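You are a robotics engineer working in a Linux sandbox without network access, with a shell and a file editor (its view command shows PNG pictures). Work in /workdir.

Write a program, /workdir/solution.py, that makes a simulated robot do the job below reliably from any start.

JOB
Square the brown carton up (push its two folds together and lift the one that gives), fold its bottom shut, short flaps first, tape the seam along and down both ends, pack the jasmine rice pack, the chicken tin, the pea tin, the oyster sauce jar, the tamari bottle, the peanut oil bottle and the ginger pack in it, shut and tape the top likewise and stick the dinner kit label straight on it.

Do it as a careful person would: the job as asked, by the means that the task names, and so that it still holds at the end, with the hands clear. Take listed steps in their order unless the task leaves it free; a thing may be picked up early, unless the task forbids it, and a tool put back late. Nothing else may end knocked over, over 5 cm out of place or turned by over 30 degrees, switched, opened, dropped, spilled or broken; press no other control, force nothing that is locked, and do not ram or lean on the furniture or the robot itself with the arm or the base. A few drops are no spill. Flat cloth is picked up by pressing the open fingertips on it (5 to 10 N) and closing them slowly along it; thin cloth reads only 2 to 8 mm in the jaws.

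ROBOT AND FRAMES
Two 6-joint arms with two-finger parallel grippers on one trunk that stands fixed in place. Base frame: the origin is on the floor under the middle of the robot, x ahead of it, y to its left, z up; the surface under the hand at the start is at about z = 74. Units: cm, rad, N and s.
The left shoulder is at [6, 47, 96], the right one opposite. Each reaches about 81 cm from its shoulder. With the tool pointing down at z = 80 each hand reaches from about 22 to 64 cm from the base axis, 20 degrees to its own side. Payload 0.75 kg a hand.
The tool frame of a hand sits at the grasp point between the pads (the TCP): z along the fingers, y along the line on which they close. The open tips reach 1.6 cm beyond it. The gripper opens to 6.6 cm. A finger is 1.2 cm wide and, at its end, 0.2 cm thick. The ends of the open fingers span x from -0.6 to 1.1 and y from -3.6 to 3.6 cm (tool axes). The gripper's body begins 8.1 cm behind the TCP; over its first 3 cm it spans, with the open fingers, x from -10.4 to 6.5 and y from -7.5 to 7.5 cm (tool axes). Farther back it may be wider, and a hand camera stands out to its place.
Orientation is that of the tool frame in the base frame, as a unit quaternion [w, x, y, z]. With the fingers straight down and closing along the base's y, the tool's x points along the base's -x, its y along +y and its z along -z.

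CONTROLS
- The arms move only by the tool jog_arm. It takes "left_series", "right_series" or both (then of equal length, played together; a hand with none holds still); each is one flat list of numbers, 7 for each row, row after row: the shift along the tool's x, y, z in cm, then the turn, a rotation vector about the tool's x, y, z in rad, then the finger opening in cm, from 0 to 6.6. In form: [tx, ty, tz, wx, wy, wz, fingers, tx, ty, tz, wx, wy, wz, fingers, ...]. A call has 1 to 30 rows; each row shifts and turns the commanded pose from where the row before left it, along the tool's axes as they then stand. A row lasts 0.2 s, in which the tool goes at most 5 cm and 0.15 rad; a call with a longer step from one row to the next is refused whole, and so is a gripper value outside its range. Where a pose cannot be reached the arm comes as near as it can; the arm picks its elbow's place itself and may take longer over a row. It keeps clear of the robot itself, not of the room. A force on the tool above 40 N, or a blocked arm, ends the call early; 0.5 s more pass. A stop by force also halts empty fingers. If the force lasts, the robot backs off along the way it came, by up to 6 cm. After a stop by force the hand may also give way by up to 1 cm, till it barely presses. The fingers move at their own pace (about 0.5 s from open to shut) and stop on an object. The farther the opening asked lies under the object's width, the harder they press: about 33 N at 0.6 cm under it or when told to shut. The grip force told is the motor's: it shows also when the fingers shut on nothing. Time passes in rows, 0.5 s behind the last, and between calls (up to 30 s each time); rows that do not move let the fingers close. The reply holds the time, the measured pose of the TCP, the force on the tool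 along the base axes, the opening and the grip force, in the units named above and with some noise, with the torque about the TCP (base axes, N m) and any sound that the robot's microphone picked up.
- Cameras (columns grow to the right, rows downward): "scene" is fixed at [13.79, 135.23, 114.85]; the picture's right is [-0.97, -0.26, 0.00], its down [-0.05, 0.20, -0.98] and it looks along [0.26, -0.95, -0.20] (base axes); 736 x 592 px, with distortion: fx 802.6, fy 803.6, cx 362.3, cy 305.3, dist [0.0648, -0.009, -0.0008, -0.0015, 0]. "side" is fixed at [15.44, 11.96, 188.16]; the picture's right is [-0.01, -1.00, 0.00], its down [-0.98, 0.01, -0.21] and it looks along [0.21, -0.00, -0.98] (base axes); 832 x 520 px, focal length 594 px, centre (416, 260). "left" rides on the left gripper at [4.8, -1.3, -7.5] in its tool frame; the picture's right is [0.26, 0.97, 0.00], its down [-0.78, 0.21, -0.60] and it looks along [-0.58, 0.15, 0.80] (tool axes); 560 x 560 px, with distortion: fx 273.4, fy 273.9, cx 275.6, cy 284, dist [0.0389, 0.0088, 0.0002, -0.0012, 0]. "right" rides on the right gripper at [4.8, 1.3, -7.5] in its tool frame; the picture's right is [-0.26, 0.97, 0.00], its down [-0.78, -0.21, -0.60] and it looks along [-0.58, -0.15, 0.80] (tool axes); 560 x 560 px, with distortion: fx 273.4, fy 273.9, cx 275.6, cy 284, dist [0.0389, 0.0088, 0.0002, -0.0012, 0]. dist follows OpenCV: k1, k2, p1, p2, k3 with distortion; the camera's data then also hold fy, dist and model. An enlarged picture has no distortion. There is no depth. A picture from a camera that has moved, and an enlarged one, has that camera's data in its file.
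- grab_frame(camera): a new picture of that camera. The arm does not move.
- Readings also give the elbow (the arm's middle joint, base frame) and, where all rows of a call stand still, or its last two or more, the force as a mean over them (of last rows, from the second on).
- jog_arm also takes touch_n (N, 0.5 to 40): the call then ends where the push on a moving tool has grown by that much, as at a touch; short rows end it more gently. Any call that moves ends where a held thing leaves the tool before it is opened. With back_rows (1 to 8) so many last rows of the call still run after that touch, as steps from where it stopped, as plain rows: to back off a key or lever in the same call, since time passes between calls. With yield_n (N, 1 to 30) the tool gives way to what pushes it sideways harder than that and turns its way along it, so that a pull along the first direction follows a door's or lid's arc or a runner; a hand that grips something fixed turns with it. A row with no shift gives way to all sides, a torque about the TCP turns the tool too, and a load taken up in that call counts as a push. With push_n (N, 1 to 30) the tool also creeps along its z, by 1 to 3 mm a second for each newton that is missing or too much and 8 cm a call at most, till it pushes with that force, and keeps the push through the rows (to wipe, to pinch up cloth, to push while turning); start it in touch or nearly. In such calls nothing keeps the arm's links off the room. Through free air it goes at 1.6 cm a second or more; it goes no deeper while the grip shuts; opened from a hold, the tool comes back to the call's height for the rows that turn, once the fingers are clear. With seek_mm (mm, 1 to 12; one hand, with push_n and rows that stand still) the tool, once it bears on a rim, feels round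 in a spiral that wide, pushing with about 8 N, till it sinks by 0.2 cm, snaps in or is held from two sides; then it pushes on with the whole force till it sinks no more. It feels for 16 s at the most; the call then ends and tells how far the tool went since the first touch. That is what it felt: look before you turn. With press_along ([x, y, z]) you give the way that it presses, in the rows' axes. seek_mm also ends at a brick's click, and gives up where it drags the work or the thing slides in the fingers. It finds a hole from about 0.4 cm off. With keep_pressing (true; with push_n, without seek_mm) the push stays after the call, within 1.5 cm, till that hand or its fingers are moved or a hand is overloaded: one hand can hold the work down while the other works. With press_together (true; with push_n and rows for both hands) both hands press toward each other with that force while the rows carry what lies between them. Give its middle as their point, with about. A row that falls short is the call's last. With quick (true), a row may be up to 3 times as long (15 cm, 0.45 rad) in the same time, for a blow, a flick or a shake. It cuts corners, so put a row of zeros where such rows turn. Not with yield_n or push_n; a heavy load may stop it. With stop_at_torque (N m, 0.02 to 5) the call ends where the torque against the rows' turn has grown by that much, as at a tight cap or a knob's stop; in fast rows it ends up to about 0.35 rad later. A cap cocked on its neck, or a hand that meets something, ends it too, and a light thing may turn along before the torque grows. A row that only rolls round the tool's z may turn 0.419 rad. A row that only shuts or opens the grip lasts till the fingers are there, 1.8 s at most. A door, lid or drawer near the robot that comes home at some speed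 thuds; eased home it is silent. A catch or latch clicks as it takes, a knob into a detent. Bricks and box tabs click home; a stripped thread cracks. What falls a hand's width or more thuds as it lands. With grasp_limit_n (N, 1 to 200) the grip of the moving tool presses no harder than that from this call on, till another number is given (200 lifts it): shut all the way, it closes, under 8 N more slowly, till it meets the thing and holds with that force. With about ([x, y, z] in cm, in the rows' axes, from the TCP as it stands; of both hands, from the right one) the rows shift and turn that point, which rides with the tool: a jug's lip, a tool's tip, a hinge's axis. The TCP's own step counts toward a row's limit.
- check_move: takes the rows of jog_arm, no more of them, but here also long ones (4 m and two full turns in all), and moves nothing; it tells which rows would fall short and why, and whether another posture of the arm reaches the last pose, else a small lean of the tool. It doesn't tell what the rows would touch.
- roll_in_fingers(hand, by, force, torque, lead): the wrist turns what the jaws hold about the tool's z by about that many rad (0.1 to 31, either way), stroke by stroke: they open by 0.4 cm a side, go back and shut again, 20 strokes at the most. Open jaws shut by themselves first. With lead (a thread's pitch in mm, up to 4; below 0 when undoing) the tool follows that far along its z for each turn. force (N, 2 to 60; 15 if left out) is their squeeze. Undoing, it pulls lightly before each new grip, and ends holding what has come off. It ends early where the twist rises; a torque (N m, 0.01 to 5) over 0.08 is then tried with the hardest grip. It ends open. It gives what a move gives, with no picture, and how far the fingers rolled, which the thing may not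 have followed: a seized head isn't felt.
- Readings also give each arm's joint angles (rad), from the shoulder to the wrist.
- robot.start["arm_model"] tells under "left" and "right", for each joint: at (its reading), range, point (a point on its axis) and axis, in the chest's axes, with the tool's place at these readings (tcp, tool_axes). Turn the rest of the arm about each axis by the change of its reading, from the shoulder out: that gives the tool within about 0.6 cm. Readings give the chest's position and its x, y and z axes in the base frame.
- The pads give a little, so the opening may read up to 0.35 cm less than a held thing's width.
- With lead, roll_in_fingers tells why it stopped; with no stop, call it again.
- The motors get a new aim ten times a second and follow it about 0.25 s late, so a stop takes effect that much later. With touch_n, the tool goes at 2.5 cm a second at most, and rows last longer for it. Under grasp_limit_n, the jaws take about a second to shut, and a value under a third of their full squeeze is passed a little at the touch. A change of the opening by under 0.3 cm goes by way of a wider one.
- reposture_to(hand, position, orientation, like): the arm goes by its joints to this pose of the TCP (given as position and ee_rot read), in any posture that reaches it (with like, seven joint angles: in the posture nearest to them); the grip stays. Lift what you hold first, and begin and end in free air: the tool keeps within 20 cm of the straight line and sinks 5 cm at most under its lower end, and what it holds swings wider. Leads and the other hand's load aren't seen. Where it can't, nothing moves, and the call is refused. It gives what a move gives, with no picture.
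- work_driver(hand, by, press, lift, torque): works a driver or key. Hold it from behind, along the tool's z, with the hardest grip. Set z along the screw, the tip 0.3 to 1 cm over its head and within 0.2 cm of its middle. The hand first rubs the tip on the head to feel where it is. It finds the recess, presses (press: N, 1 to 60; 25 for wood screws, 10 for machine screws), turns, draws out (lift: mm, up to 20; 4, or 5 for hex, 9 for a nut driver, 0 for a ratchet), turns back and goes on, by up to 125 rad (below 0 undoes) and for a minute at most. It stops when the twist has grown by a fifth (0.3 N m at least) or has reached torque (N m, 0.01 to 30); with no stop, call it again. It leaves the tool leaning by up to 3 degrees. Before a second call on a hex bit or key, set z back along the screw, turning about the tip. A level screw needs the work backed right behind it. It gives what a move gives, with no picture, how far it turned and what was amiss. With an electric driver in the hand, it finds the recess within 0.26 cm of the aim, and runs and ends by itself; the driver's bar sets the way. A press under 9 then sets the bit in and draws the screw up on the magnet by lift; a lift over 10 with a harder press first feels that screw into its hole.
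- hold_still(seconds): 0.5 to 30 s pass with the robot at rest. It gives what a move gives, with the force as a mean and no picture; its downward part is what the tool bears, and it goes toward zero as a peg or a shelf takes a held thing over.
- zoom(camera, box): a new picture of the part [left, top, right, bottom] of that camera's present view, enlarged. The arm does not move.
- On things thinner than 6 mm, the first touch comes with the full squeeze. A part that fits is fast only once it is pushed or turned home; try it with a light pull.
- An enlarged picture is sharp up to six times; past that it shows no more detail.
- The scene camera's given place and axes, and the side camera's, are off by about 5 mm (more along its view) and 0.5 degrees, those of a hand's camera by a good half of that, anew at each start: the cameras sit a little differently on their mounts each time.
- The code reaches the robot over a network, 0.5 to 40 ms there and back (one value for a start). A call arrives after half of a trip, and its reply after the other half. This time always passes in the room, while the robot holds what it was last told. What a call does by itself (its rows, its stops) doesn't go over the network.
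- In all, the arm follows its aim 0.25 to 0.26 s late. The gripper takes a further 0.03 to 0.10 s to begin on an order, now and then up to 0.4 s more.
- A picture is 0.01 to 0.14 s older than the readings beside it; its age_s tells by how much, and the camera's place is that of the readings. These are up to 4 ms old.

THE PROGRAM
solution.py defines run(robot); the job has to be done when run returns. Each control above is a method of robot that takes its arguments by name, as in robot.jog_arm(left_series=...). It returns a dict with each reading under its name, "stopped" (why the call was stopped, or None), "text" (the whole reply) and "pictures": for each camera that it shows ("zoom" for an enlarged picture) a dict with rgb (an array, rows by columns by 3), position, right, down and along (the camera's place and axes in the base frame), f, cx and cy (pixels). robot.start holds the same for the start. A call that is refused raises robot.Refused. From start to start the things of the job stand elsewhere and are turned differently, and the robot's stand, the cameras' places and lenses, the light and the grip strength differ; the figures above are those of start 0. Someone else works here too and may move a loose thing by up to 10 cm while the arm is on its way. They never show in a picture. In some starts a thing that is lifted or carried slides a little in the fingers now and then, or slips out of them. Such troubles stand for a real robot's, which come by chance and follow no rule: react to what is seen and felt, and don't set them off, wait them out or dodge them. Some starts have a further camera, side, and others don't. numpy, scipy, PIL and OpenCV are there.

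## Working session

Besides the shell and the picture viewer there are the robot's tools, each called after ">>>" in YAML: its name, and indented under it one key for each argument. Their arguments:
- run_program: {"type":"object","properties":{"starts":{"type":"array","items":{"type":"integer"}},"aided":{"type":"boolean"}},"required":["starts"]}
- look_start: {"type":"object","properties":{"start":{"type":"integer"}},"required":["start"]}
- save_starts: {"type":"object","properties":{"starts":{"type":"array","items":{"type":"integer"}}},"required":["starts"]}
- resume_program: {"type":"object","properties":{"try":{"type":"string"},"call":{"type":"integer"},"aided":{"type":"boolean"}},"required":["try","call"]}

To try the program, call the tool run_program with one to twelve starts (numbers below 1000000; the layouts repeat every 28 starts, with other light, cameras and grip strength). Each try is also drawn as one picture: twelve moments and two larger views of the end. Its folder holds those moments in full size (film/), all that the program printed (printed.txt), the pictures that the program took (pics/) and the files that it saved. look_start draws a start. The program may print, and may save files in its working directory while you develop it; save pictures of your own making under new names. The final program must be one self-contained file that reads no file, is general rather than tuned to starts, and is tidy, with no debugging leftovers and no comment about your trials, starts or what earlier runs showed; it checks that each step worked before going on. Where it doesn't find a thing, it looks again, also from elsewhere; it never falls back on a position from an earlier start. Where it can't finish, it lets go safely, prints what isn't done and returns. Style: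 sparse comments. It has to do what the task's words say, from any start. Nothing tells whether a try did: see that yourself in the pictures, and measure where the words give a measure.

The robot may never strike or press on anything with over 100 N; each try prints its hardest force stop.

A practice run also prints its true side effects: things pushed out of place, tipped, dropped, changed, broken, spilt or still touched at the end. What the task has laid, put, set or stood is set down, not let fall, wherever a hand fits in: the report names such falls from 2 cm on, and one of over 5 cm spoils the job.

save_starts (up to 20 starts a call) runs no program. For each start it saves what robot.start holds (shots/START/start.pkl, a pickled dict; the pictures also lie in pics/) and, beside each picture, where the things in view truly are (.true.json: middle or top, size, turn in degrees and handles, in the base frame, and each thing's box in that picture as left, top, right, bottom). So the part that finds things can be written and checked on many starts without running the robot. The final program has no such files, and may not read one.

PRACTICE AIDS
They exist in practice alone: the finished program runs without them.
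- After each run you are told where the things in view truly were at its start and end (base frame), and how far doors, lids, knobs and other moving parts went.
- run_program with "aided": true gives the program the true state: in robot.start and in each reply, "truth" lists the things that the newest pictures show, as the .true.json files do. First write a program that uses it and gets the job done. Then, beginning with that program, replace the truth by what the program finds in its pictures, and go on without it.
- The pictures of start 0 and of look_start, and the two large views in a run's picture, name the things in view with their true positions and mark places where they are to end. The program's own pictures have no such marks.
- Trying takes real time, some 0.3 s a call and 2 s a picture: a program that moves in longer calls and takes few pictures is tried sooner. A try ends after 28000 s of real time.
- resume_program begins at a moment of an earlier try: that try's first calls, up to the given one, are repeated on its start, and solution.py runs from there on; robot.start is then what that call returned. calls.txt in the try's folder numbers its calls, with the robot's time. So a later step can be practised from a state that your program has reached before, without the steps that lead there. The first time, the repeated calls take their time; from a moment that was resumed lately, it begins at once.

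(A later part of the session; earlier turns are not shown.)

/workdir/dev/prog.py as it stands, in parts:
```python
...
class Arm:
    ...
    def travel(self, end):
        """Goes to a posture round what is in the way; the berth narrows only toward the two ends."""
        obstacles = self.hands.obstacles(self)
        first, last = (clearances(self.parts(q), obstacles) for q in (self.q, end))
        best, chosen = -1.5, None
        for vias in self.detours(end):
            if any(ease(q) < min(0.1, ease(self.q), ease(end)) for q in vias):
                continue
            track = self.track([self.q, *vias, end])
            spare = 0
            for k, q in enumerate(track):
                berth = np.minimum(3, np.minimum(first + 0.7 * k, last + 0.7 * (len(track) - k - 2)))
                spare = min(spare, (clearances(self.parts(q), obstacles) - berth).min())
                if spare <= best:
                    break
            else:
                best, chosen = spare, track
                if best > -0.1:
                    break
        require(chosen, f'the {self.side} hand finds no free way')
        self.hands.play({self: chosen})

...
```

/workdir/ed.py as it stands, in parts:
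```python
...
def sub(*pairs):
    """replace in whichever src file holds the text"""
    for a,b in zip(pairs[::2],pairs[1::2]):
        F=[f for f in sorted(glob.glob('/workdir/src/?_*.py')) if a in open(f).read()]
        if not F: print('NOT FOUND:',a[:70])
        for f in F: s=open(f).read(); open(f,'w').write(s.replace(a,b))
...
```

```bash
cd /workdir; cat src/h_tape.py src/i_run.py; cat dev/hook.py dev/extra.py; cat build.py
```

```text
# ---- Tape and label ----

GUN_GRASP = pose((-4.5, -1.7, 3.2), aim(-Z, X))
ROLLER = shift(14.1, -5, 2.9)


def approach(cell, arm, thing, way):
    """Brings a hand to the head of a way that depends on a thing's frame, and sees that the thing is still there."""
    for _ in range(4):
        arm.grip = OPEN
        arm.reach(*way(thing.frame))
        if cell.sight(thing, arm) < 2:
            arm.reach(*way(thing.frame))
            return way(thing.frame)
    raise Trouble(f'the {thing.name} does not stay in its place')


def gun_way(arm, frame):
    """The way down to the gun's handle, turned a little where the wrist needs that."""
    ways = [[frame @ shift(x, 0, z) @ GUN_GRASP @ turn(Z, skew) for x, z in ((4, 20), (4, 11), (0, 0))] for skew in (0, 4, -4, 8, -8, 12, -12)]
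    return max(ways, key=lambda way: min(0.06, arm.entry(way)[0]))


def gauge_gun(cell):
    """Measures how the gun hangs in the fingers."""
    def hold(v):
        return shift(0, 0, 0.7) @ nudge(v) @ shift(0, 0, -0.7) @ arm.hold

    arm = cell.right
    picture = cell.picture(arm)
    values, support, _ = fit([picture], lambda v: gun_shape(arm.at @ hold(v)), [0] * 6, (0.3, 0.1, 0.3, 1.5, 6, 3), (14, 7, 3, 1.5))
    require(support > 0.3, 'the tape gun hangs badly')
    arm.hold = hold(values)


def take_gun(cell):
    arm, gun = cell.right, cell.gun
    high, _, grasp = approach(cell, arm, gun, lambda frame: gun_way(arm, frame))
    cell.gun_rest = gun.frame if cell.gun_rest is None or apart(cell.gun_rest, gun.frame)[0] > 4 else cell.gun_rest
    arm.grip = 4.5
    arm.move(shift(0, 0, 5) @ grasp, grasp, speed=12)
    arm.correct()
    arm.clasp(2.2, gun.name)
    arm.move(high, speed=8)
    # Its weight turns the gun in the fingers until the handle meets the hand.
    gun.frame = arm.goal @ shift(0, 0, 0.7) @ turn(Y, -38) @ shift(0, 0, -0.7) @ inv(GUN_GRASP)
    arm.carry(gun, 3.5)


def return_gun(cell):
    arm = cell.right
    way = gun_way(arm, cell.gun_rest)
    arm.reach(*way)
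    arm.move(way[1], speed=8)
    arm.carry()
    cell.gun.frame = cell.gun_rest
    arm.move(way[2], speed=8)
    arm.fingers(4.5)
    arm.move(way[0])


def tape(cell):
    """Rolls the tape up the far wall, along the seam and down the near wall, while the left hand steadies the carton."""
    def roller(x, z, angle):
        return top @ pose((x, 0, z), np.column_stack([-Z, X, -Y])) @ turn(Z, angle) @ inv(right.hold @ ROLLER)

    def roll(*steps, speed=4):
        right.move(*[roller(*step) for step in steps], speed=speed)

    left, right, top = cell.left, cell.right, cell.carton.top
    take_gun(cell)
    right.reach(roller(15, -3, 0), roller(10.7, 1.7, 0), roller(-13.5, 1, 10), roller(-11.6, -5.5, 65))
    gauge_gun(cell)
    roll((14, -4, -5))
    right.correct()
    roll((9.3, -4, -7))
    roll((9.3, -1, -5), (11, 0.8, 0), (10.7, 1.7, 0))
    roll((10.3, 0.6, 0), (0, 0.6, 0))
    left.move(shift(0, 0, 3) @ left.goal, shift(0, 14, 5) @ left.goal)
    roll((-5, 0.6, 5))
    steady = top @ tip((3, 5.5, -0.9), lean(45, 0.5 * X - Y), Y - 0.5 * X)
    left.reach(shift(2, 5, 3) @ steady, steady)
    left.move(shift(0, 0, 3) @ steady, steady, speed=7)
    roll((-10.8, 0.6, 5), (-13.5, 1, 10))
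    roll((-14.5, 0, 62), (-14, -1.7, 62))
    roll((-11.6, -1.7, 65))
    roll((-11.6, -5.5, 65))
    roll((-14, -6, 55), (-16, -6, 30), (-17, -6, 15), (-18, 3, 15), speed=6)
    right.slide(2, -18, 6)
    return_gun(cell)
    left.move(shift(0, 0, 3) @ left.goal, shift(0, 10, 6) @ left.goal)
    right.park()
    cell.measure(left, 2, 1)


def peel_label(cell):
    def way(frame):
        ways = [[frame @ tip((x - 5.7, 0, z + 7.5), lean(tilt, X), camera) for x, z in steps]
                for tilt in (50, 44, 56, 38) for camera in (Y, -Y)]
        return max(ways, key=lambda way: min(0.1, arm.entry(way)[0]))

    arm = cell.right
    steps = ((-4, 9), (-3, 3), (-2.2, -0.3), (2.3, -0.7), (2.1, 1), (0, 5), (-6, 14))
    poses = approach(cell, arm, cell.feeder, way)
    arm.grip = 3.6
    arm.move(*poses[1:3])
    arm.correct()
    arm.move(poses[3], speed=4)
    arm.move(poses[4], speed=3)
    arm.fingers(0)
    arm.move(*poses[5:], speed=5)


def label(cell):
    def laying(*steps):
        return [middle @ tip((x, 0, z), lean(55, X), camera) for x, z in steps]

    def pressing(x, z):
        return middle @ tip((x, 0, z), lean(40, 0.5 * X - Y), -X)

    left, right = cell.left, cell.right
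    middle = cell.carton.top @ shift(0, -4, 0.1)
    left.park()
    peel_label(cell)
    camera = Y * np.sign(right.goal[1, 0])
    right.slide(0, 0, 5)
    right.reach(*laying((-5, 15), (-2, 6.5), (-4, 0.6), (-11, 5)))
    right.move(*laying((-2, 8.5)))
    right.move(*laying((-1.7, 6.5), (-3.2, 4), (-3.8, 1.5)), speed=4)
    left.grip = 0
    left.reach(shift(0, 4, 0) @ pressing(3, 7), pressing(3, -0.8))
    left.move(pressing(3, 3), pressing(3, -0.8), speed=6)
    right.move(*laying((-3.9, 0.6)), speed=3)
    right.grip = 1.2
    right.move(*laying((-3.6, 1)), speed=2)
    right.move(*laying((-8, 1), (-11, 5)), speed=3)
    right.park()
    left.move(pressing(3, 2), speed=6)
    for x in (0, -2.5, -5, 5):
        left.move(pressing(x, 2), pressing(x, -0.8), speed=6)
        left.move(pressing(x, 2), speed=6)
    left.park()
# ---- The job ----

def steps(cell):
    yield 'find everything', survey
    yield 'make room', make_room
    yield 'lay the carton ready', slide_to_bed
    yield 'open the carton', open_up
    yield 'stand it up', stand_up
    yield 'square it', square
    yield 'fold the bottom', shut_bottom
    yield 'tape the bottom', tape
    yield 'turn the carton over', turn_over
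    yield 'spread the top flaps', spread_flaps
    for thing in cell.groceries:
        yield f'pack the {thing.name}', lambda cell, thing=thing: pack(cell, thing)
    yield 'fold the top', shut_top
    yield 'tape the top', tape
    yield 'stick the label on', label


def attempt(cell, step):
    step(cell)


def run(robot):
    cell = Cell(robot)
    for name, step in steps(cell):
        step(cell)


# ======== development harness ========
import pickle, os, sys, time, traceback
np.set_printoptions(precision=1, suppress=True, linewidth=250)
_LOG = open('log.txt', 'w'); _CALLS = open('moves.txt', 'w')
def log(*a): print(*a, file=_LOG, flush=True); print(*a, file=_CALLS, flush=True)
def fmt(v): return '(' + ','.join('%.1f' % x for x in v) + ')'
class _Robot:
    def __init__(s, robot): s.r = robot; s.start = robot.start; s.Refused = robot.Refused; s.n = 0; s.truth = {}; s.now = {}; s.last = robot.start; s.see(robot.start)
    def see(s, r): s.now = {t['name']: t for t in r.get('truth') or []}; s.truth.update(s.now)
    def __getattr__(s, name):
        def call(**k):
            s.n += 1; r = getattr(s.r, name)(**k); s.see(r)
            if name in ('jog_arm', 'hold_still'): s.last = r
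            if r['stopped']: log('   !!', s.n, r['stopped'])
            extra = {a: b for a, b in r.items() if a not in ('stopped', 'text', 'time', 'chest position', 'chest axes', 'pictures', 'truth', 'taken', 'stops so far') and 'stopped' not in a and not a.startswith(('left_', 'right_'))}
            extra = {a: b for a, b in extra.items() if 'joints allow' not in a}
            if extra and name != 'zoom': (log if set(extra) - {'heard'} or 'thud' in str(extra) else lambda *a: print(*a, file=_CALLS))('   --', s.n, extra)
            return r
        return call
def _where(): return ' '.join(f'{f.name}:{f.lineno}' for f in traceback.extract_stack()[:-2] if f.filename == __file__ and f.lineno > _FIRST and f.lineno < _LAST and f.name not in ('run', '<lambda>', 'attempt'))
def _state():
    o = []
    for n, t in R.now.items():
        if 'now' in t and 'carton' in n: o.append('S=%.0f' % (180 - t['now'] if 'back' in n else t['now']) if 'wall' in n else ''.join(w[0] for w in n.split()[2:4]) + '=%.0f' % t['now'] if abs(t['now']) > 1.5 else '')
    t = R.now.get('brown carton')
    return ' '.join(sorted(set(o))) + (f" C{fmt(t['centre'])} y{t['yaw']:g} t{t['tilt']:g}" if t else '')
def _wrap(owner, name):
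    def deco(f):
        old = getattr(owner, name) if owner else globals()[name]
        new = lambda *a, **k: f(old, *a, **k)
        setattr(owner, name, new) if owner else globals().__setitem__(name, new)
    return deco
@_wrap(Hands, 'play')
def _(old, c, tracks, *a, **k):
    try: return old(c, tracks, *a, **k)
    finally:
        print(R.n, R.last['time'], _where(), *[f"| {a.side[0]} {fmt(a.at[:3,3])} e{fmt(a.lag)} F{np.round(R.last[a.side+'_contact_force']).astype(int).tolist()} g{a.gap}" for a in tracks], _state(), file=_CALLS, flush=True)
        for a, t in tracks.items():
            if np.abs(t[-1] - a.reading).max() > 1.5 and not R.last['stopped']: log('   branch', R.n, t[-1], a.reading)
class _P(pickle.Pickler):
    def persistent_id(s, o): return o.__name__ if isinstance(o, type) and globals().get(o.__name__) is o else 'R' if o is R else None
class _U(pickle.Unpickler):
    def persistent_load(s, n): return globals()[n]
def _dump(name, o): _P(open(name + '.pk', 'wb')).dump(o)
def _pstate(p): return {**vars(p), 'rgb': cv2.imencode('.jpg', p.rgb[..., ::-1], [1, 97])[1], 'clear': cv2.imencode('.png', p.clear)[1]}
def _pset(p, d): vars(p).update(d, rgb=np.ascontiguousarray(cv2.imdecode(d['rgb'], 1)[..., ::-1]), clear=cv2.imdecode(d['clear'], 0))
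Picture.__getstate__, Picture.__setstate__ = _pstate, _pset
_SEEN = []; _FITS = []
@_wrap(Cell, 'picture')
def _(old, c, *a, **k):
    p = old(c, *a, **k); p.n = R.n; p.truth = dict(R.now); p.where = _where(); _SEEN[:] = [p]; _dump(f'p{R.n:04d}', p); return p
@_wrap(None, 'fit')
def _(old, *a, **k):
    r = old(*a, **k); _FITS[:] = [r]; return r
_Q = [0]
@_wrap(None, 'refine')
def _(old, *a, **k):
    r = old(*a, **k); _Q[0] = r[1]; return r
def _draw(name, parts):
    p = _SEEN[0]; im = p.rgb[..., ::-1].copy()
    for u in Outline(p, parts, 2).pixels: cv2.circle(im, tuple(np.rint(u).astype(int).tolist()), 1, (0, 255, 0), -1)
    cv2.putText(im, f'{START} {R.n} {name}', (5, 25), 0, .8, (0, 255, 255), 2); cv2.imwrite(f'v_{R.n:04d}_{name}.jpg', im)
def _off(th):
    n = {'tape gun': 'red tape gun', 'label feeder': 'dinner kit label'}.get(th.name, th.name); t = R.truth.get(n)
    if not t or th.frame is None: return f'{th.name[:4]} ?'
    c = th.frame @ shift(0, 0, 0 if 'label' in n else 2.9 if 'gun' in n else th.height / 2)
    return f"{th.name[:4]}{fmt(c[:2,3]-t['centre'][:2])}" + ('' if th.round else '%.0f' % wrap(bearing(th.frame[:3, 0]) - t['yaw'] - 90 * ('label' in n), 180)) + (f" TILT{t['tilt']}" if t['tilt'] > 3 else '')
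def _coff(c):
    t = R.now.get('brown carton')
    return f"at{fmt(c.carton.frame[:2,3])} y{c.carton.yaw:.0f} S{c.carton.corner:.0f} {c.carton.upper.round().astype(int).tolist()} " + (f"err{fmt(c.carton.wall(LEFT)[:3,3]-t['centre'])}{wrap(c.carton.yaw-t['yaw'],180):.0f}" if t else '')
@_wrap(Cell, 'measure')
def _(old, c, *a, **k):
    try: return old(c, *a, **k)
    finally: log('  measure', R.n, 'sup %.2f/%d' % _FITS[0][1:] if _FITS else '', _coff(c), '|', _state().split(' C(')[0]); _SEEN and _draw('carton', c.carton.parts())
@_wrap(Cell, 'sight')
def _(old, c, th, *a, **k):
    r = old(c, th, *a, **k); (log if r > 1 else lambda *a: print(*a, file=_CALLS))('  sight', R.n, 'q%.2f moved %.1f' % (_Q[0], r), _off(th)); _draw(th.name[:4].strip(), th.parts()); return r
@_wrap(Cell, 'calibrate')
def _(old, c):
    try: return old(c)
    finally: log('  calibrate sup %.2f' % _FITS[0][1], fmt(c.left.errors[:6]), fmt(c.right.errors[:6]), c.carton and _coff(c))
@_wrap(None, 'gauge_gun')
def _(old, c, *a, **k):
    try: return old(c, *a, **k)
    finally:
        t = R.now.get('red tape gun'); G = c.right.at @ c.right.hold; _draw('gun', gun_shape(G))
        log('  gun', R.n, fmt(_FITS[0][0]), 'sup %.2f/%d' % _FITS[0][1:], t and (fmt(apply(inv(G), t['centre']) - (0, 0, 2.9)), fmt(apply(inv(G), t['handles'][0]) - (-9.35, -1.7, 2.9))))
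@_wrap(None, 'place')
def _(old, *a, **k):
    th = next(x for x in a if isinstance(x, Arm)).held; r = old(*a, **k); log('  placed', R.n, fmt(th.frame[:2, 3]), _off(th)); return r
def snap(name, at=None, size=22, cam='scene'):
    p = R.r.start['pictures'].get(cam) or _CAMS[cam]; d = np.array(at) - p['position']; z = d @ p['along']; u = p['cx'] + p['f'] * (d @ p['right']) / z; v = p['cy'] + p['f'] * (d @ p['down']) / z; s = p['f'] * size / z; H, W = p['rgb'].shape[:2]
    im = R.zoom(camera=cam, box=[max(0, u - s), max(0, v - s * H / W), min(W, u + s), min(H, v + s * H / W)])['pictures']['zoom']['rgb'][..., ::-1].copy()
    cv2.putText(im, f'{START} {R.n} {name}', (5, 25), 0, .8, (0, 255, 255), 2); cv2.imwrite(f'v_{R.n:04d}_{name}.jpg', im)
START = int(os.getcwd().split('start')[-1]) if 'start' in os.getcwd() else -1
def run(robot):
    global R, _CAMS
    R = _Robot(robot); first = 0; t0 = time.time(); _CAMS = robot.start.get('pictures')
    if robot.start['time'] > 0: first, R.n, R.truth, _CAMS, cell = _U(open(f'/workdir/runs/{RESUME[START]}.pk', 'rb')).load()
    else: cell = Cell(R)
    for k, (name, step) in list(enumerate(steps(cell)))[first:STOP]:
        try: attempt(cell, step)
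        except Exception as e:
            log('FAIL', k, name, repr(e), [(x.name, x.lineno) for x in traceback.extract_tb(e.__traceback__) if x.lineno < _LAST][-5:]); snap('fail', (42, 0, 85), 35); return
        cell.wait(.5); _dump(f'm{k+1}', (k + 1, R.n, R.truth, _CAMS, cell)); log(f'# m{k+1} call {R.n} t {R.last["time"]:.0f} real {time.time()-t0:.0f} {name}')
        if k == 0:
            log('  front', cell.front, 'edge', cell.edge, *map(_off, cell.things))
            pickle.dump({'edge': cell.edge, 'front': cell.front, **{t.name: t.frame for t in cell.things}}, open(f'/workdir/data/lay{START%28}.pkl', 'wb'))
    log('DONE')
"""python3 build.py [final | STOP [try/mark ...]]"""
import glob,sys
def source(): return '\n\n'.join(open(f).read().rstrip('\n')+'\n' for f in sorted(glob.glob('/workdir/src/?_*.py')))
if __name__=='__main__':
    s=source(); open('/workdir/dev/prog.py','w').write(s); a=sys.argv[1:] or ['99']
    if a[0]!='final':
        first=s[:s.index('# ---- Looking')].count('\n'); R={int(m.split('start')[1].split('/')[0]):m for m in a[1:]}
        s+=f'\n_FIRST, _LAST, STOP, RESUME = {first}, {s.count(chr(10))+1}, {a[0]}, {R}\n'+open('/workdir/dev/hook.py').read()+open('/workdir/dev/extra.py').read()
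    compile(s,'s','exec'); open('/workdir/solution.py','w').write(s)
```

```bash
cd /workdir; cat dev/dry2.py; cat dev/stubs.py; cat ed.py; cat show.sh; cat mont.py
```

```text
"""kinematic dry run of the whole job with perception stubbed: python3 dev/dry2.py [-v] starts"""
from vt import *
import prog,layouts,traceback
from mock import Mock
V='-v' in sys.argv; N=next((int(a[2:]) for a in sys.argv if a[:2]=='-n'),99); tiles=[]

def plot(c,k,F0):
    z=3.4; im=np.full((230,400,3),255,np.uint8); px=lambda p:np.int32(np.stack([210-z*np.array(p)[...,1],230-z*(np.array(p)[...,0]-14)],-1))
    def poly(p): return cv2.convexHull(px(apply(p.frame,p.half*([(cos(a),sin(a),s) for a in range(0,360,30) for s in(-1,1)] if p.curved else list(itertools.product((-1,1),repeat=3))))))
    for p in F0[1]:
        if clearance([p],[block((0,-99,70),(99,99,83))])<0: cv2.fillConvexPoly(im,poly(p),(235,225,210))
    cv2.polylines(im,[px([[c.front,-60],[c.front,c.edge],[90,c.edge]])],False,(0,0,0))
    for p in F0[2]: cv2.polylines(im,[poly(p)],True,(160,90,0))
    for i,(t,F) in enumerate(zip(c.things,F0[0])):
        for p in t.parts(): cv2.polylines(im,[poly(p)],True,(0,130,0))
        cv2.line(im,px(F[:2,3]),px(t.frame[:2,3]),(255,0,0)); cv2.putText(im,str(i),px(F[:2,3])+(-4,4),0,.4,(0,0,255))
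    cv2.putText(im,str(k),(370,20),0,.6,(0,0,0)); im[-1]=im[:,-1]=0; tiles.append(im); sheet(tiles,min(4,len(tiles)))

def fake_survey(c):
    T=layouts.load(c.robot.k); t=T['brown carton']; c.carton=Carton.lying(*t['centre'][:2],t['yaw']+90)
    for a in c.arms: a.park()
    for a in c.arms*('-s' in sys.argv): c.overview(a); c.tour(a,apply(c.carton.bed,(0,-8,0)))
    for th in c.groceries: th.frame=tpose(T,th.name) if th.name in T else spot(60,30,74,0)
    c.feeder.frame=tpose(T,'dinner kit label'); x,y=c.feeder.frame[:2,3]; c.gun.frame=spot(x-22,y-3,74,0); c.unseen=[]
    c.edge=max(y+84,max(th.frame[1,3] for th in c.groceries)+4); c.front=min(31.5,max(21.5,x-43))
    f=f'/workdir/data/lay{c.robot.k}.pkl'
    if os.path.exists(f):
        d=pickle.load(open(f,'rb')); c.edge,c.front=d['edge'],d['front']
        for th in c.things: th.frame=d[th.name]
prog.survey=fake_survey
class P:
    def __init__(s,a): s.place=a.at@MOUNT[a.side]
def pic(c,a,*k): c.wait(.5); c.robot.pics+=1; return P(a)
Cell.picture=pic
Cell.sight=lambda c,t,a:(pic(c,a),0)[1]
prog.fit=lambda P,b,g,*a:(vec(*g),1,100)
Arm.clasp=lambda a,w,n:a.fingers(w)
_r=Arm.reach
def reach(a,*way):
    r=a.entry(way)[0]
    if r<(.05 if V else 0):
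        print('room %.2f'%r,traceback.extract_stack()[-2][1:3],a.side)
        for T in way*bool(r<=0): print('   %.1f'%stretch(a.side,T),postures(a.side,T)[:1])
    _r(a,*way)
Arm.reach=reach
exec(open('/workdir/dev/stubs.py').read())
for k in map(int,[a for a in sys.argv[1:] if a[0]!='-']):
    m=Mock(k); m.k=k; c=Cell(m); o=f'{k}:'; t0=time.time(); W={}
    def watch():
        L,R=(arm_parts(s,m.q[s],m.g[s]) for s in SIDES); loose=[p for t in c.things if all(t is not a.held and (t.frame is None or norm(t.frame[:2,3]-m.T[a.side][:2,3])>(5 if t in c.groceries else 12)) for a in c.arms) for p in t.parts()]
        for n,g in(('hh',clearance(L,R)),('plat',clearance(L+R,FURNITURE[:1])),('thing',clearance(L+R,loose))): W[n]=min(W.get(n,(9,0)),(g,[x.lineno for x in traceback.extract_stack()[1:3]]))
    if V: m.watch=watch
    for n,f in list(steps(c))[:N]:
        t=m.t; W.clear()
        if n=='make room': choose_sites(c); F0=[t.frame for t in c.things],workroom(c),c.carton.parts()
        try: f(c)
        except Trouble as e: o+=f' FAIL {n}: {e} '+str([(x.name,x.lineno) for x in traceback.extract_tb(e.__traceback__)[1:-1]]); break
        o+=f' {m.t-t:.0f}'+''.join(f'[{n} {a} {b:.1f} {l}]' for a,(b,l) in W.items() if b<(0 if a=='thing' else .7))
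    plot(c,k,F0); print(o,f'| {m.t:.0f}s {m.n} calls {m.pics} pics cpu {time.time()-t0:.0f}',flush=True)
_t=Arm.travel
def _tr(a,end):
    try: _t(a,end)
    except Trouble:
        O=a.hands.obstacles(a); print('travel',a.q,end,len(O))
        for q in a.track([a.q,end])[::3]+[end]: c=clearances(a.parts(q),O); print('  ',chain(a.side,q)[0][:3,3],{int(j):round(float(c[j]),1) for j in np.flatnonzero(c<2)})
        raise
Arm.travel=_tr
import glob
def sub(*pairs):
    """replace in whichever src file holds the text"""
    for a,b in zip(pairs[::2],pairs[1::2]):
        F=[f for f in sorted(glob.glob('/workdir/src/?_*.py')) if a in open(f).read()]
        if not F: print('NOT FOUND:',a[:70])
        for f in F: s=open(f).read(); open(f,'w').write(s.replace(a,b))
def put(text):
    """replace a whole def/class by name (same indentation)"""
    import re
    text=text.strip('\n')+'\n'; head=re.match(r'( *)(def|class) \w+[(:]',text); ind=head.group(1)
    for f in sorted(glob.glob('/workdir/src/?_*.py')):
        s=open(f).read(); m=re.search('^'+re.escape(head.group(0)),s,re.M)
        if m:
            e=re.compile(r'\n+(?= {0,%d}\S)|\n*\Z'%len(ind)).search(s,m.end())
            open(f,'w').write(s[:m.start()]+text.rstrip('\n')+s[e.start():]); return
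    print('NOT FOUND:',head.group(0))
#!/bin/bash
# show.sh [cols] [scale] [dir]
d=${3:-$(ls -d /workdir/runs/* | tail -1)}; echo $d; cat $d/log.txt | cut -c1-260; rm -f /workdir/v/a.jpg; ls $d/v_*.jpg >/dev/null 2>&1 && python3 /workdir/mont.py /workdir/v/a.jpg ${1:-3} ${2:-0.7} $d/v_*.jpg
import sys
from PIL import Image
def mont(files,out,cols,scale=1.0):
    ims=[Image.open(f).convert('RGB') if isinstance(f,str) else f for f in files]
    w=int(max(i.width for i in ims)*scale);h=int(max(i.height for i in ims)*scale)
    rows=(len(ims)+cols-1)//cols
    M=Image.new('RGB',(w*cols,h*rows))
    for k,i in enumerate(ims):
        M.paste(i.resize((int(i.width*scale),int(i.height*scale)),Image.LANCZOS),((k%cols)*w,(k//cols)*h))
    M.save(out)
if __name__=='__main__':
    mont(sys.argv[4:],sys.argv[1],int(sys.argv[2]),float(sys.argv[3]))
```

```bash
cd /workdir; cat dev/vt.py; ls data; ls runs | tail -15; du -sh runs; df -h . | tail -1
```

```text
"""offline vision test helpers"""
import sys,pickle,time,os; sys.path[:0]=['/workdir','/workdir/dev']
import build; open('/workdir/dev/prog.py','w').write(build.source())
from prog import *
np.set_printoptions(precision=2,suppress=True,linewidth=200)
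class A:
    gap=6.6
    def __init__(s,side): s.side=side; s.errors=np.zeros(18)
    def offset(s,q,e): return np.radians(e[:6]+e[6:12]*weight_torques(s.side,q))
def survey(s,errors=None):
    D,T=pickle.load(open(f'/workdir/data/survey{s}.pkl','rb')); arms={k:A(k) for k in SIDES}; P=[]
    if errors is not None: arms['left'].errors,arms['right'].errors=errors[:18],errors[18:36]
    for k,d,q in D:
        arms[k].reading=q[k]; o=SIDES[k=='left']; P.append(Picture(d,arms[k],arm_parts(o,q[o],6.6)))
    return P,T
def draw(p,parts,im=None,col=(0,255,0)):
    im=p.rgb.copy() if im is None else im
    for u in Outline(p,parts,2).pixels: im[tuple(np.clip(np.rint(u[::-1]).astype(int),0,559))]=col
    return im
def crop(p,im,at,size,out=240):
    u=p.project(np.array(at)); r=max(10,p.focal[0]*size/norm(at-p.place[:3,3])); M=np.array([[out/2/r,0,out/2-u[0]*out/2/r],[0,out/2/r,out/2-u[1]*out/2/r]])
    return cv2.warpAffine(im,M,(out,out),flags=cv2.INTER_LINEAR)
def sheet(ims,cols,f='/workdir/v/a.jpg'):
    ims=ims+[ims[0]*0]*(-len(ims)%cols); cv2.imwrite(f,np.vstack([np.hstack(ims[i:i+cols]) for i in range(0,len(ims),cols)])[...,::-1],[1,92])
STARTS=(1,9,14,15,16,20,21,25)
def tpose(T,n): t=T[n]; return spot(*t['centre'][:2],74,t['yaw']+90*('label' in n))
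import prog,glob
class U(pickle.Unpickler):
    def persistent_load(s,n): return getattr(prog,n,None)
def _pset(p,d): vars(p).update(d,rgb=np.ascontiguousarray(cv2.imdecode(d['rgb'],1)[...,::-1]),clear=cv2.imdecode(d['clear'],0))
Picture.__setstate__=_pset
def load(f): return U(open(f if f[0]=='/' else f'/workdir/runs/{f}.pk','rb')).load()
def pics(run,word=''): return [p for p in map(load,sorted(glob.glob(f'/workdir/runs/{run}/p[0-9]*.pk'))) if word in p.where]
def small(im,n=330): return cv2.resize(im,(n,n),interpolation=cv2.INTER_AREA)
cal.pkl
lay0.pkl
lay1.pkl
lay14.pkl
lay15.pkl
lay16.pkl
lay20.pkl
lay21.pkl
lay25.pkl
lay26.pkl
lay3.pkl
lay4.pkl
lay7.pkl
lay9.pkl
survey1.pkl
survey14.pkl
survey15.pkl
survey16.pkl
survey20.pkl
survey21.pkl
survey25.pkl
survey9.pkl
056_start26
058_start1
058_start14
058_start15
058_start16
058_start20
058_start21
058_start25
058_start9
059_start0
059_start14
059_start26
059_start3
059_start4
059_start7
1022M	runs
/dev/vda        252G  2.8G   79G   4% /
```

```bash
cd /workdir; python3 - <<'E'
from ed import *
sub("""                berth = np.minimum(3, np.minimum(first + 0.7 * k, last + 0.7 * (len(track) - k - 2)))
""","""                berth = np.minimum(widest, np.minimum(first + 0.7 * k, last + 0.7 * (len(track) - k - 2)))
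""","""        best, chosen = -1.5, None
""","""        widest = np.where(np.minimum(first, last) < -1, np.minimum(first, last), 3)
        best, chosen = -1.5, None
""")
E
cd dev; time python3 dry2.py 5 2 16 7
```

```text
5: 4 41 20 29 18 18 80 76 34 31 22 20 21 22 19 20 23 46 78 60 | 682s 340 calls 42 pics cpu 10
2: 4 54 15 29 18 18 79 80 34 31 22 23 22 20 19 19 27 46 79 61 | 702s 356 calls 44 pics cpu 11
16: 5 FAIL make room: there is no room for the carton [('make_room', 1222)] | 83s 75 calls 12 pics cpu 5
7: 5 77 18 29 18 18 79 79 34 31 23 27 25 20 20 19 33 46 80 60 | 742s 392 calls 50 pics cpu 13
real	0m39.635s
user	0m39.478s
sys	0m0.116s
```

```bash
cd /workdir; python3 build.py 99; python3 dev/smoke.py 0 2>&1 | tail -5
```

```text
# m19 call 460 t 755 real 13 tape the top
# m20 call 493 t 819 real 14 stick the label on
DONE
```

>>> run_program:
  starts: [0,3,4,7,14,26]
  aided: true

```text
start 0: the program ran to its end; ended at 236 s after 177 calls; force stops 0; side effects: none; picture: runs/060_start0/film.png
truly, at the start (base frame, cm): brown carton middle [46.1, 5.3, 74.2], turned -102.0 degrees; jasmine rice pack middle [48.2, 43.9, 78.4], turned 143.0 degrees; brown carton inside top [41.2, 6.3, 82.3], turned -102.0 degrees; chicken tin middle [65.9, 17.1, 77.0], turned 174.0 degrees; pea tin middle [61.0, 39.0, 77.7], turned -65.0 degrees; oyster sauce jar middle [46.7, 30.9, 77.3], turned 89.0 degrees; tamari bottle middle [32.0, 35.0, 78.5], turned 75.0 degrees; peanut oil bottle middle [53.4, 33.2, 78.0], turned -109.0 degrees; ginger pack middle [60.7, 28.2, 77.0], turned -103.0 degrees; dinner kit label middle [69.3, -31.4, 81.5], turned -110.0 degrees; brown carton back bottom flap middle [33.3, -8.4, 75.1], turned to 0.0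 degrees (shut 90.0, open 0.0); brown carton right bottom flap middle [33.1, -11.4, 74.5], turned to -0.0 degrees (shut 90.0, open 0.0); brown carton back wall middle [42.8, -10.4, 75.1], turned to 178.0 degrees (shut 90.0, open 0.0); brown carton front bottom flap middle [36.6, 7.3, 74.2], turned to 0.0 degrees (shut 90.0, open 0.0); brown carton left bottom flap middle [37.7, 10.2, 74.8], turned to 0.0 degrees (shut 90.0, open 0.0); brown carton back top flap middle [52.2, -12.3, 75.1], turned to 0.0 degrees (shut 90.0, open 0.0)
truly, at the end (base frame, cm): brown carton middle [46.1, 5.3, 74.2], turned -102.0 degrees; jasmine rice pack middle [36.0, 50.2, 78.4], turned -173.0 degrees; brown carton inside top [41.2, 6.3, 82.3], turned -102.0 degrees; chicken tin middle [46.0, 50.5, 77.0], turned 115.0 degrees; pea tin middle [61.0, 39.0, 77.7], turned -65.0 degrees; oyster sauce jar middle [56.2, 50.5, 77.3], turned 111.0 degrees; tamari bottle middle [32.0, 35.0, 78.5], turned 75.0 degrees; peanut oil bottle middle [38.1, 42.4, 78.0], turned -100.0 degrees; ginger pack middle [60.7, 28.2, 77.0], turned -103.0 degrees; dinner kit label middle [69.3, -31.4, 81.5], turned -110.0 degrees; brown carton left wall middle [46.7, 8.2, 74.8], turned to 2.0 degrees (shut 90.0, open 0.0); brown carton left top flap middle [55.7, 6.3, 74.8], turned to 0.0 degrees (shut 90.0, open 0.0); brown carton left bottom flap middle [37.7, 10.2, 74.8], turned to 0.0 degrees (shut 90.0, open 0.0); brown carton front top flap middle [55.5, 3.3, 74.2], turned to 0.0 degrees (shut 90.0, open 0.0); red tape gun middle [45.0, -34.2, 76.9], turned 16.0 degrees; brown carton front bottom flap middle [36.6, 7.3, 74.2], turned to 0.0 degrees (shut 90.0, open 0.0)
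truly, parts that move: brown carton back bottom flap turns from 90 (shut) to 0 (open) degrees: 0 at the start, 0 to 0 on the way, 0 at the end; brown carton right bottom flap turns from 90 (shut) to 0 (open) degrees: -0 at the start, -0 to -0 on the way, -0 at the end; brown carton back wall turns from 90 (shut) to 0 (open) degrees: 178 at the start, 178 to 178 on the way, 178 at the end; brown carton front bottom flap turns from 90 (shut) to 0 (open) degrees: 0 at the start, 0 to 0 on the way, 0 at the end; brown carton left bottom flap turns from 90 (shut) to 0 (open) degrees: 0 at the start, 0 to 0 on the way, 0 at the end; brown carton back top flap turns from 90 (shut) to 0 (open) degrees: 0 at the start, 0 to 0 on the way, 0 at the end; brown carton left wall turns from 90 (shut) to 0 (open) degrees: 2 at the start, 2 to 2 on the way, 2 at the end; brown carton left top flap turns from 90 (shut) to 0 (open) degrees: 0 at the start, 0 to 0 on the way, 0 at the end

start 3: the program ran to its end; ended at 636 s after 359 calls; force stops 0; side effects: oyster sauce jar was let fall 4 cm into its place; picture: runs/060_start3/film.png
truly, at the start (base frame, cm): brown carton middle [45.2, -3.2, 74.2], turned -85.0 degrees; jasmine rice pack middle [32.3, 29.1, 78.4], turned 124.0 degrees; brown carton inside top [40.3, -3.6, 82.3], turned -85.0 degrees; chicken tin middle [34.4, 16.8, 77.0], turned 97.0 degrees; pea tin middle [44.2, 26.3, 77.7], turned 137.0 degrees; oyster sauce jar middle [61.2, 18.0, 77.3], turned 109.0 degrees; tamari bottle middle [55.9, 35.0, 78.5], turned 18.0 degrees; peanut oil bottle middle [43.9, 35.5, 78.0], turned 144.0 degrees; ginger pack middle [53.5, 25.4, 77.0], turned -131.0 degrees; dinner kit label middle [70.6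, -29.9, 81.5], turned -113.0 degrees; brown carton left bottom flap middle [35.8, -0.9, 74.8], turned to 0.0 degrees (shut 90.0, open 0.0); brown carton front bottom flap middle [35.6, -4.0, 74.2], turned to 0.0 degrees (shut 90.0, open 0.0); brown carton back bottom flap middle [37.0, -19.9, 75.1], turned to 0.0 degrees (shut 90.0, open 0.0); brown carton left wall middle [45.0, -0.2, 74.8], turned to 2.0 degrees (shut 90.0, open 0.0); brown carton back wall middle [46.6, -19.1, 75.1], turned to 178.0 degrees (shut 90.0, open 0.0); brown carton left top flap middle [54.2, 0.6, 74.8], turned to 0.0 degrees (shut 90.0, open 0.0)
truly, at the end (base frame, cm): brown carton middle [42.3, 6.4, 79.7], turned -24.0 degrees; jasmine rice pack middle [30.9, 0.1, 79.1], turned 157.0 degrees; brown carton inside top [39.0, -1.1, 74.8], turned -24.0 degrees; chicken tin middle [45.5, -0.9, 77.7], turned -156.0 degrees; pea tin middle [43.3, -7.1, 78.4], turned 72.0 degrees; oyster sauce jar middle [57.7, 46.2, 77.3], turned 136.0 degrees; tamari bottle middle [55.9, 35.0, 78.5], turned 18.0 degrees; peanut oil bottle middle [30.7, 39.2, 78.0], turned 145.0 degrees; ginger pack middle [60.8, 26.9, 77.0], turned 160.0 degrees; dinner kit label middle [70.6, -29.9, 81.5], turned -113.0 degrees; igniter cap middle [57.2, 59.2, 75.5], turned -90.0 degrees; battery middle [57.7, 66.7, 76.9], turned -90.0 degrees; knob bezel middle [41.7, 58.7, 74.4], turned -90.0 degrees; battery stand middle [57.7, 66.7, 74.9], turned -90.0 degrees; knob bezel middle [41.7, 66.7, 74.4], turned -90.0 degrees; burner cap middle [59.1, 75.3, 74.6], turned -90.0 degrees
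truly, parts that move: brown carton left bottom flap turns from 90 (shut) to 0 (open) degrees: 0 at the start, -3.1 to 139.5 on the way, 89.7 at the end; brown carton front bottom flap turns from 90 (shut) to 0 (open) degrees: 0 at the start, -3.7 to 90.4 on the way, 90 at the end; brown carton back bottom flap turns from 90 (shut) to 0 (open) degrees: 0 at the start, -9.4 to 90.3 on the way, 90 at the end; brown carton left wall turns from 90 (shut) to 0 (open) degrees: 2 at the start, 2 to 135 on the way, 92 at the end; brown carton back wall turns from 90 (shut) to 0 (open) degrees: 178 at the start, 86.6 to 178 on the way, 88 at the end; brown carton left top flap turns from 90 (shut) to 0 (open) degrees: 0 at the start, -119.3 to 0 on the way, -70.9 at the end; brown carton front top flap turns from 90 (shut) to 0 (open) degrees: 0 at the start, -115.8 to 0.9 on the way, -68.4 at the end; brown carton right wall turns from 90 (shut) to 0 (open) degrees: 2 at the start, 2 to 135 on the way, 92 at the end

start 4: the program ran to its end; ended at 212 s after 146 calls; force stops 0; side effects: none; picture: runs/060_start4/film.png
truly, at the start (base frame, cm): brown carton middle [44.7, 13.0, 74.2], turned -90.0 degrees; jasmine rice pack middle [61.6, 50.4, 78.4], turned -43.0 degrees; brown carton inside top [39.7, 13.0, 82.3], turned -90.0 degrees; chicken tin middle [53.0, 29.6, 77.0], turned -158.0 degrees; pea tin middle [35.5, 29.0, 77.7], turned -3.0 degrees; oyster sauce jar middle [32.7, 40.2, 77.3], turned 85.0 degrees; tamari bottle middle [63.8, 40.1, 78.5], turned 74.0 degrees; peanut oil bottle middle [62.8, 27.7, 78.0], turned 22.0 degrees; ginger pack middle [29.8, 46.9, 77.0], turned 35.0 degrees; dinner kit label middle [66.7, -26.0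, 81.5], turned -90.0 degrees; brown carton back bottom flap middle [35.1, -3.0, 75.1], turned to 0.0 degrees (shut 90.0, open 0.0); brown carton right bottom flap middle [35.5, -6.0, 74.5], turned to -0.0 degrees (shut 90.0, open 0.0); brown carton front bottom flap middle [35.1, 13.0, 74.2], turned to 0.0 degrees (shut 90.0, open 0.0); brown carton left bottom flap middle [35.5, 16.0, 74.8], turned to 0.0 degrees (shut 90.0, open 0.0); brown carton back wall middle [44.7, -3.0, 75.1], turned to 178.0 degrees (shut 90.0, open 0.0); brown carton right wall middle [44.7, -6.0, 74.5], turned to 2.0 degrees (shut 90.0, open 0.0)
truly, at the end (base frame, cm): jasmine rice pack middle [61.6, 50.4, 78.4], turned -43.0 degrees; brown carton inside top [41.8, 13.4, 82.3], turned -93.0 degrees; chicken tin middle [38.9, 49.8, 77.0], turned -129.0 degrees; pea tin middle [48.9, 53.9, 77.7], turned 37.0 degrees; oyster sauce jar middle [32.7, 40.2, 77.3], turned 85.0 degrees; tamari bottle middle [63.8, 40.1, 78.5], turned 74.0 degrees; peanut oil bottle middle [54.7, 45.7, 78.0], turned 36.0 degrees; ginger pack middle [29.8, 46.9, 77.0], turned 35.0 degrees; dinner kit label middle [66.7, -26.0, 81.5], turned -90.0 degrees; brown carton back bottom flap middle [36.3, -2.3, 75.1], turned to 0.1 degrees (shut 90.0, open 0.0); brown carton right bottom flap middle [36.5, -5.4, 74.5], turned to 0.0 degrees (shut 90.0, open 0.0); brown carton back wall middle [45.9, -2.8, 75.1], turned to 178.0 degrees (shut 90.0, open 0.0); brown carton right wall middle [45.8, -5.9, 74.5], turned to 2.0 degrees (shut 90.0, open 0.0); brown carton back top flap middle [55.5, -3.4, 75.1], turned to 0.1 degrees (shut 90.0, open 0.0); brown carton right top flap middle [55.0, -6.4, 74.5], turned to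 -0.0 degrees (shut 90.0, open 0.0); red tape gun middle [46.1, -28.6, 76.9], turned 10.0 degrees
truly, parts that move: brown carton back bottom flap turns from 90 (shut) to 0 (open) degrees: 0 at the start, 0 to 0.1 on the way, 0.1 at the end; brown carton right bottom flap turns from 90 (shut) to 0 (open) degrees: -0 at the start, -0 to -0 on the way, 0 at the end; brown carton front bottom flap turns from 90 (shut) to 0 (open) degrees: 0 at the start, 0 to 0.1 on the way, 0.1 at the end; brown carton left bottom flap turns from 90 (shut) to 0 (open) degrees: 0 at the start, 0 to 0 on the way, 0 at the end; brown carton back wall turns from 90 (shut) to 0 (open) degrees: 178 at the start, 177.9 to 178 on the way, 178 at the end; brown carton right wall turns from 90 (shut) to 0 (open) degrees: 2 at the start, 2 to 2.1 on the way, 2 at the end; brown carton left wall turns from 90 (shut) to 0 (open) degrees: 2 at the start, 2 to 2.1 on the way, 2 at the end; brown carton left top flap turns from 90 (shut) to 0 (open) degrees: 0 at the start, 0 to 0 on the way, 0 at the end

start 7: the program ran to its end; ended at 218 s after 166 calls; force stops 1, the hardest at 43 N; side effects: kit carton back is still touched; picture: runs/060_start7/film.png
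truly, at the start (base frame, cm): brown carton middle [31.4, -13.7, 74.2], turned -82.0 degrees; jasmine rice pack middle [41.8, 15.9, 78.4], turned -72.0 degrees; brown carton inside top [26.5, -14.4, 82.3], turned -82.0 degrees; chicken tin middle [48.7, 25.0, 77.0], turned -36.0 degrees; pea tin middle [52.9, 5.0, 77.7], turned 32.0 degrees; oyster sauce jar middle [55.2, 16.2, 77.3], turned 0.0 degrees; tamari bottle middle [44.5, 6.5, 78.5], turned -63.0 degrees; peanut oil bottle middle [59.0, 27.7, 78.0], turned 60.0 degrees; ginger pack middle [31.9, 16.5, 77.0], turned -57.0 degrees; dinner kit label middle [68.5, -42.0, 81.5], turned -113.0 degrees; flame ring middle [45.4, 69.0, 74.6], turned -90.0 degrees; burner cap middle [54.1, 69.0, 74.6], turned -90.0 degrees; burner head middle [36.7, 60.3, 75.2], turned -125.0 degrees; flame ring middle [45.4, 60.3, 74.6], turned -90.0 degrees; brown carton back wall middle [33.6, -29.6, 75.1], turned to 178.0 degrees (shut 90.0, open 0.0); brown carton back top flap middle [43.2, -28.2, 75.1], turned to 0.0 degrees (shut 90.0, open 0.0)
truly, at the end (base frame, cm): brown carton middle [31.4, -13.7, 74.5], turned -82.0 degrees; jasmine rice pack middle [36.8, 30.4, 78.4], turned -29.0 degrees; brown carton inside top [26.6, -14.7, 82.7], turned -82.0 degrees; chicken tin middle [25.1, 29.9, 77.0], turned -26.0 degrees; pea tin middle [25.0, 21.8, 77.7], turned -70.0 degrees; oyster sauce jar middle [59.7, 18.0, 77.3], turned -2.0 degrees; tamari bottle middle [33.2, 24.0, 78.5], turned -56.0 degrees; peanut oil bottle middle [59.0, 27.7, 78.0], turned 60.0 degrees; ginger pack middle [45.3, 28.1, 77.0], turned -26.0 degrees; dinner kit label middle [68.5, -42.0, 81.5], turned -113.0 degrees; brown carton left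 wall middle [31.0, -10.8, 75.3], turned to 2.0 degrees (shut 90.0, open 0.0); brown carton back wall middle [33.7, -29.6, 75.0], turned to 178.0 degrees (shut 90.0, open 0.0); brown carton left top flap middle [40.1, -9.4, 75.3], turned to 0.0 degrees (shut 90.0, open 0.0); brown carton back top flap middle [43.3, -28.2, 75.0], turned to 0.0 degrees (shut 90.0, open 0.0); brown carton front top flap middle [41.0, -12.3, 74.5], turned to -0.0 degrees (shut 90.0, open 0.0); brown carton left bottom flap middle [21.9, -12.1, 75.3], turned to 0.0 degrees (shut 90.0, open 0.0)
truly, parts that move: brown carton back wall turns from 90 (shut) to 0 (open) degrees: 178 at the start, 178 to 178 on the way, 178 at the end; brown carton back top flap turns from 90 (shut) to 0 (open) degrees: 0 at the start, 0 to 0 on the way, 0 at the end; brown carton front top flap turns from 90 (shut) to 0 (open) degrees: 0 at the start, 0 to 0 on the way, -0 at the end; brown carton left wall turns from 90 (shut) to 0 (open) degrees: 2 at the start, 2 to 2 on the way, 2 at the end; brown carton left top flap turns from 90 (shut) to 0 (open) degrees: 0 at the start, 0 to 0 on the way, 0 at the end; brown carton back bottom flap turns from 90 (shut) to 0 (open) degrees: 0 at the start, 0 to 0 on the way, 0 at the end; brown carton front bottom flap turns from 90 (shut) to 0 (open) degrees: 0 at the start, 0 to 0 on the way, 0 at the end; brown carton left bottom flap turns from 90 (shut) to 0 (open) degrees: 0 at the start, 0 to 0 on the way, 0 at the end

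start 14: the program ran to its end; ended at 318 s after 193 calls; force stops 0; side effects: none; picture: runs/060_start14/film.png
truly, at the start (base frame, cm): brown carton middle [48.7, 24.4, 74.2], turned -102.0 degrees; jasmine rice pack middle [42.7, 49.1, 78.4], turned -123.0 degrees; brown carton inside top [43.9, 25.4, 82.3], turned -102.0 degrees; chicken tin middle [71.3, 19.5, 77.0], turned -116.0 degrees; pea tin middle [69.1, 28.3, 77.7], turned -11.0 degrees; oyster sauce jar middle [72.8, 41.5, 77.3], turned 1.0 degrees; tamari bottle middle [54.4, 43.4, 78.5], turned 134.0 degrees; peanut oil bottle middle [60.7, 50.5, 78.0], turned 137.0 degrees; ginger pack middle [36.0, 41.3, 77.0], turned -42.0 degrees; dinner kit label middle [74.6, -29.0, 81.5], turned -59.0 degrees; brown carton right bottom flap middle [35.9, 7.6, 74.5], turned to -0.0 degrees (shut 90.0, open 0.0); brown carton back bottom flap middle [36.1, 10.7, 75.1], turned to 0.0 degrees (shut 90.0, open 0.0); brown carton back wall middle [45.5, 8.7, 75.1], turned to 178.0 degrees (shut 90.0, open 0.0); brown carton left bottom flap middle [40.3, 29.2, 74.8], turned to 0.0 degrees (shut 90.0, open 0.0); brown carton front bottom flap middle [39.3, 26.3, 74.2], turned to 0.0 degrees (shut 90.0, open 0.0); brown carton back top flap middle [55.0, 6.8, 75.1], turned to 0.0 degrees (shut 90.0, open 0.0)
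truly, at the end (base frame, cm): brown carton middle [48.7, 24.4, 74.2], turned -102.0 degrees; jasmine rice pack middle [35.4, 52.0, 78.4], turned -170.0 degrees; brown carton inside top [43.9, 25.4, 82.3], turned -102.0 degrees; chicken tin middle [71.3, 19.5, 77.0], turned -116.0 degrees; pea tin middle [69.1, 28.3, 77.7], turned -11.0 degrees; oyster sauce jar middle [72.8, 41.5, 77.3], turned 1.0 degrees; tamari bottle middle [54.4, 43.4, 78.5], turned 134.0 degrees; peanut oil bottle middle [60.7, 50.5, 78.0], turned 137.0 degrees; ginger pack middle [36.0, 41.3, 77.0], turned -42.0 degrees; dinner kit label middle [74.6, -29.0, 81.5], turned -59.0 degrees; brown carton left top flap middle [58.4, 25.5, 74.8], turned to 0.0 degrees (shut 90.0, open 0.0); brown carton left wall middle [49.4, 27.3, 74.8], turned to 2.0 degrees (shut 90.0, open 0.0); brown carton front top flap middle [58.2, 22.4, 74.2], turned to 0.0 degrees (shut 90.0, open 0.0); brown carton left bottom flap middle [40.3, 29.2, 74.8], turned to 0.0 degrees (shut 90.0, open 0.0); brown carton front bottom flap middle [39.3, 26.3, 74.2], turned to 0.0 degrees (shut 90.0, open 0.0); brown carton back top flap middle [55.0, 6.8, 75.1], turned to 0.0 degrees (shut 90.0, open 0.0)
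truly, parts that move: brown carton right bottom flap turns from 90 (shut) to 0 (open) degrees: -0 at the start, -0 to -0 on the way, -0 at the end; brown carton back bottom flap turns from 90 (shut) to 0 (open) degrees: 0 at the start, 0 to 0 on the way, 0 at the end; brown carton back wall turns from 90 (shut) to 0 (open) degrees: 178 at the start, 178 to 178 on the way, 178 at the end; brown carton left bottom flap turns from 90 (shut) to 0 (open) degrees: 0 at the start, 0 to 0 on the way, 0 at the end; brown carton front bottom flap turns from 90 (shut) to 0 (open) degrees: 0 at the start, 0 to 0 on the way, 0 at the end; brown carton back top flap turns from 90 (shut) to 0 (open) degrees: 0 at the start, 0 to 0 on the way, 0 at the end; brown carton left wall turns from 90 (shut) to 0 (open) degrees: 2 at the start, 2 to 2 on the way, 2 at the end; brown carton left top flap turns from 90 (shut) to 0 (open) degrees: 0 at the start, 0 to 0 on the way, 0 at the end

start 26: the program ran to its end; ended at 250 s after 169 calls; force stops 0; side effects: none; picture: runs/060_start26/film.png
truly, at the start (base frame, cm): brown carton middle [44.7, 8.0, 74.2], turned -90.0 degrees; jasmine rice pack middle [31.3, 38.6, 78.4], turned 162.0 degrees; brown carton inside top [39.7, 8.0, 82.3], turned -90.0 degrees; chicken tin middle [53.1, 30.5, 77.0], turned 168.0 degrees; pea tin middle [63.1, 13.4, 77.7], turned 106.0 degrees; oyster sauce jar middle [35.6, 47.8, 77.3], turned -118.0 degrees; tamari bottle middle [61.1, 44.0, 78.5], turned 158.0 degrees; peanut oil bottle middle [52.9, 22.9, 78.0], turned 94.0 degrees; ginger pack middle [38.9, 40.2, 77.0], turned 29.0 degrees; dinner kit label middle [66.7, -31.0, 81.5], turned -90.0 degrees; brown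 carton back bottom flap middle [35.1, -8.0, 75.1], turned to 0.0 degrees (shut 90.0, open 0.0); brown carton front bottom flap middle [35.1, 8.0, 74.2], turned to 0.0 degrees (shut 90.0, open 0.0); brown carton left bottom flap middle [35.5, 11.0, 74.8], turned to 0.0 degrees (shut 90.0, open 0.0); brown carton back wall middle [44.7, -8.0, 75.1], turned to 178.0 degrees (shut 90.0, open 0.0); brown carton left wall middle [44.7, 11.0, 74.8], turned to 2.0 degrees (shut 90.0, open 0.0); brown carton back top flap middle [54.3, -8.0, 75.1], turned to 0.0 degrees (shut 90.0, open 0.0)
truly, at the end (base frame, cm): brown carton middle [46.1, 8.2, 74.2], turned -92.0 degrees; jasmine rice pack middle [31.3, 38.6, 78.4], turned 162.0 degrees; brown carton inside top [41.1, 8.4, 82.3], turned -92.0 degrees; chicken tin middle [44.8, 50.4, 77.0], turned -143.0 degrees; pea tin middle [55.0, 50.7, 77.7], turned 166.0 degrees; oyster sauce jar middle [35.6, 47.8, 77.3], turned -118.0 degrees; tamari bottle middle [61.1, 44.0, 78.5], turned 158.0 degrees; peanut oil bottle middle [60.7, 34.4, 78.0], turned 112.0 degrees; ginger pack middle [38.9, 40.2, 77.0], turned 29.0 degrees; dinner kit label middle [66.7, -31.0, 81.5], turned -90.0 degrees; brown carton back bottom flap middle [35.8, -7.4, 75.1], turned to 0.1 degrees (shut 90.0, open 0.0); brown carton right bottom flap middle [36.1, -10.4, 74.4], turned to -0.1 degrees (shut 90.0, open 0.0); brown carton back wall middle [45.5, -7.7, 75.1], turned to 178.0 degrees (shut 90.0, open 0.0); brown carton back top flap middle [55.1, -8.1, 75.1], turned to 0.1 degrees (shut 90.0, open 0.0); red tape gun middle [46.1, -33.6, 76.9], turned 10.0 degrees; brown carton front bottom flap middle [36.5, 8.6, 74.2], turned to 0.1 degrees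 (shut 90.0, open 0.0)
truly, parts that move: brown carton back bottom flap turns from 90 (shut) to 0 (open) degrees: 0 at the start, 0 to 0.1 on the way, 0.1 at the end; brown carton front bottom flap turns from 90 (shut) to 0 (open) degrees: 0 at the start, 0 to 0.1 on the way, 0.1 at the end; brown carton left bottom flap turns from 90 (shut) to 0 (open) degrees: 0 at the start, 0 to 0 on the way, 0 at the end; brown carton back wall turns from 90 (shut) to 0 (open) degrees: 178 at the start, 178 to 178 on the way, 178 at the end; brown carton left wall turns from 90 (shut) to 0 (open) degrees: 2 at the start, 2 to 2 on the way, 2 at the end; brown carton back top flap turns from 90 (shut) to 0 (open) degrees: 0 at the start, 0 to 0.1 on the way, 0.1 at the end; brown carton left top flap turns from 90 (shut) to 0 (open) degrees: 0 at the start, 0 to 0 on the way, 0 at the end; brown carton front top flap turns from 90 (shut) to 0 (open) degrees: 0 at the start, 0 to 0.1 on the way, 0.1 at the end
```

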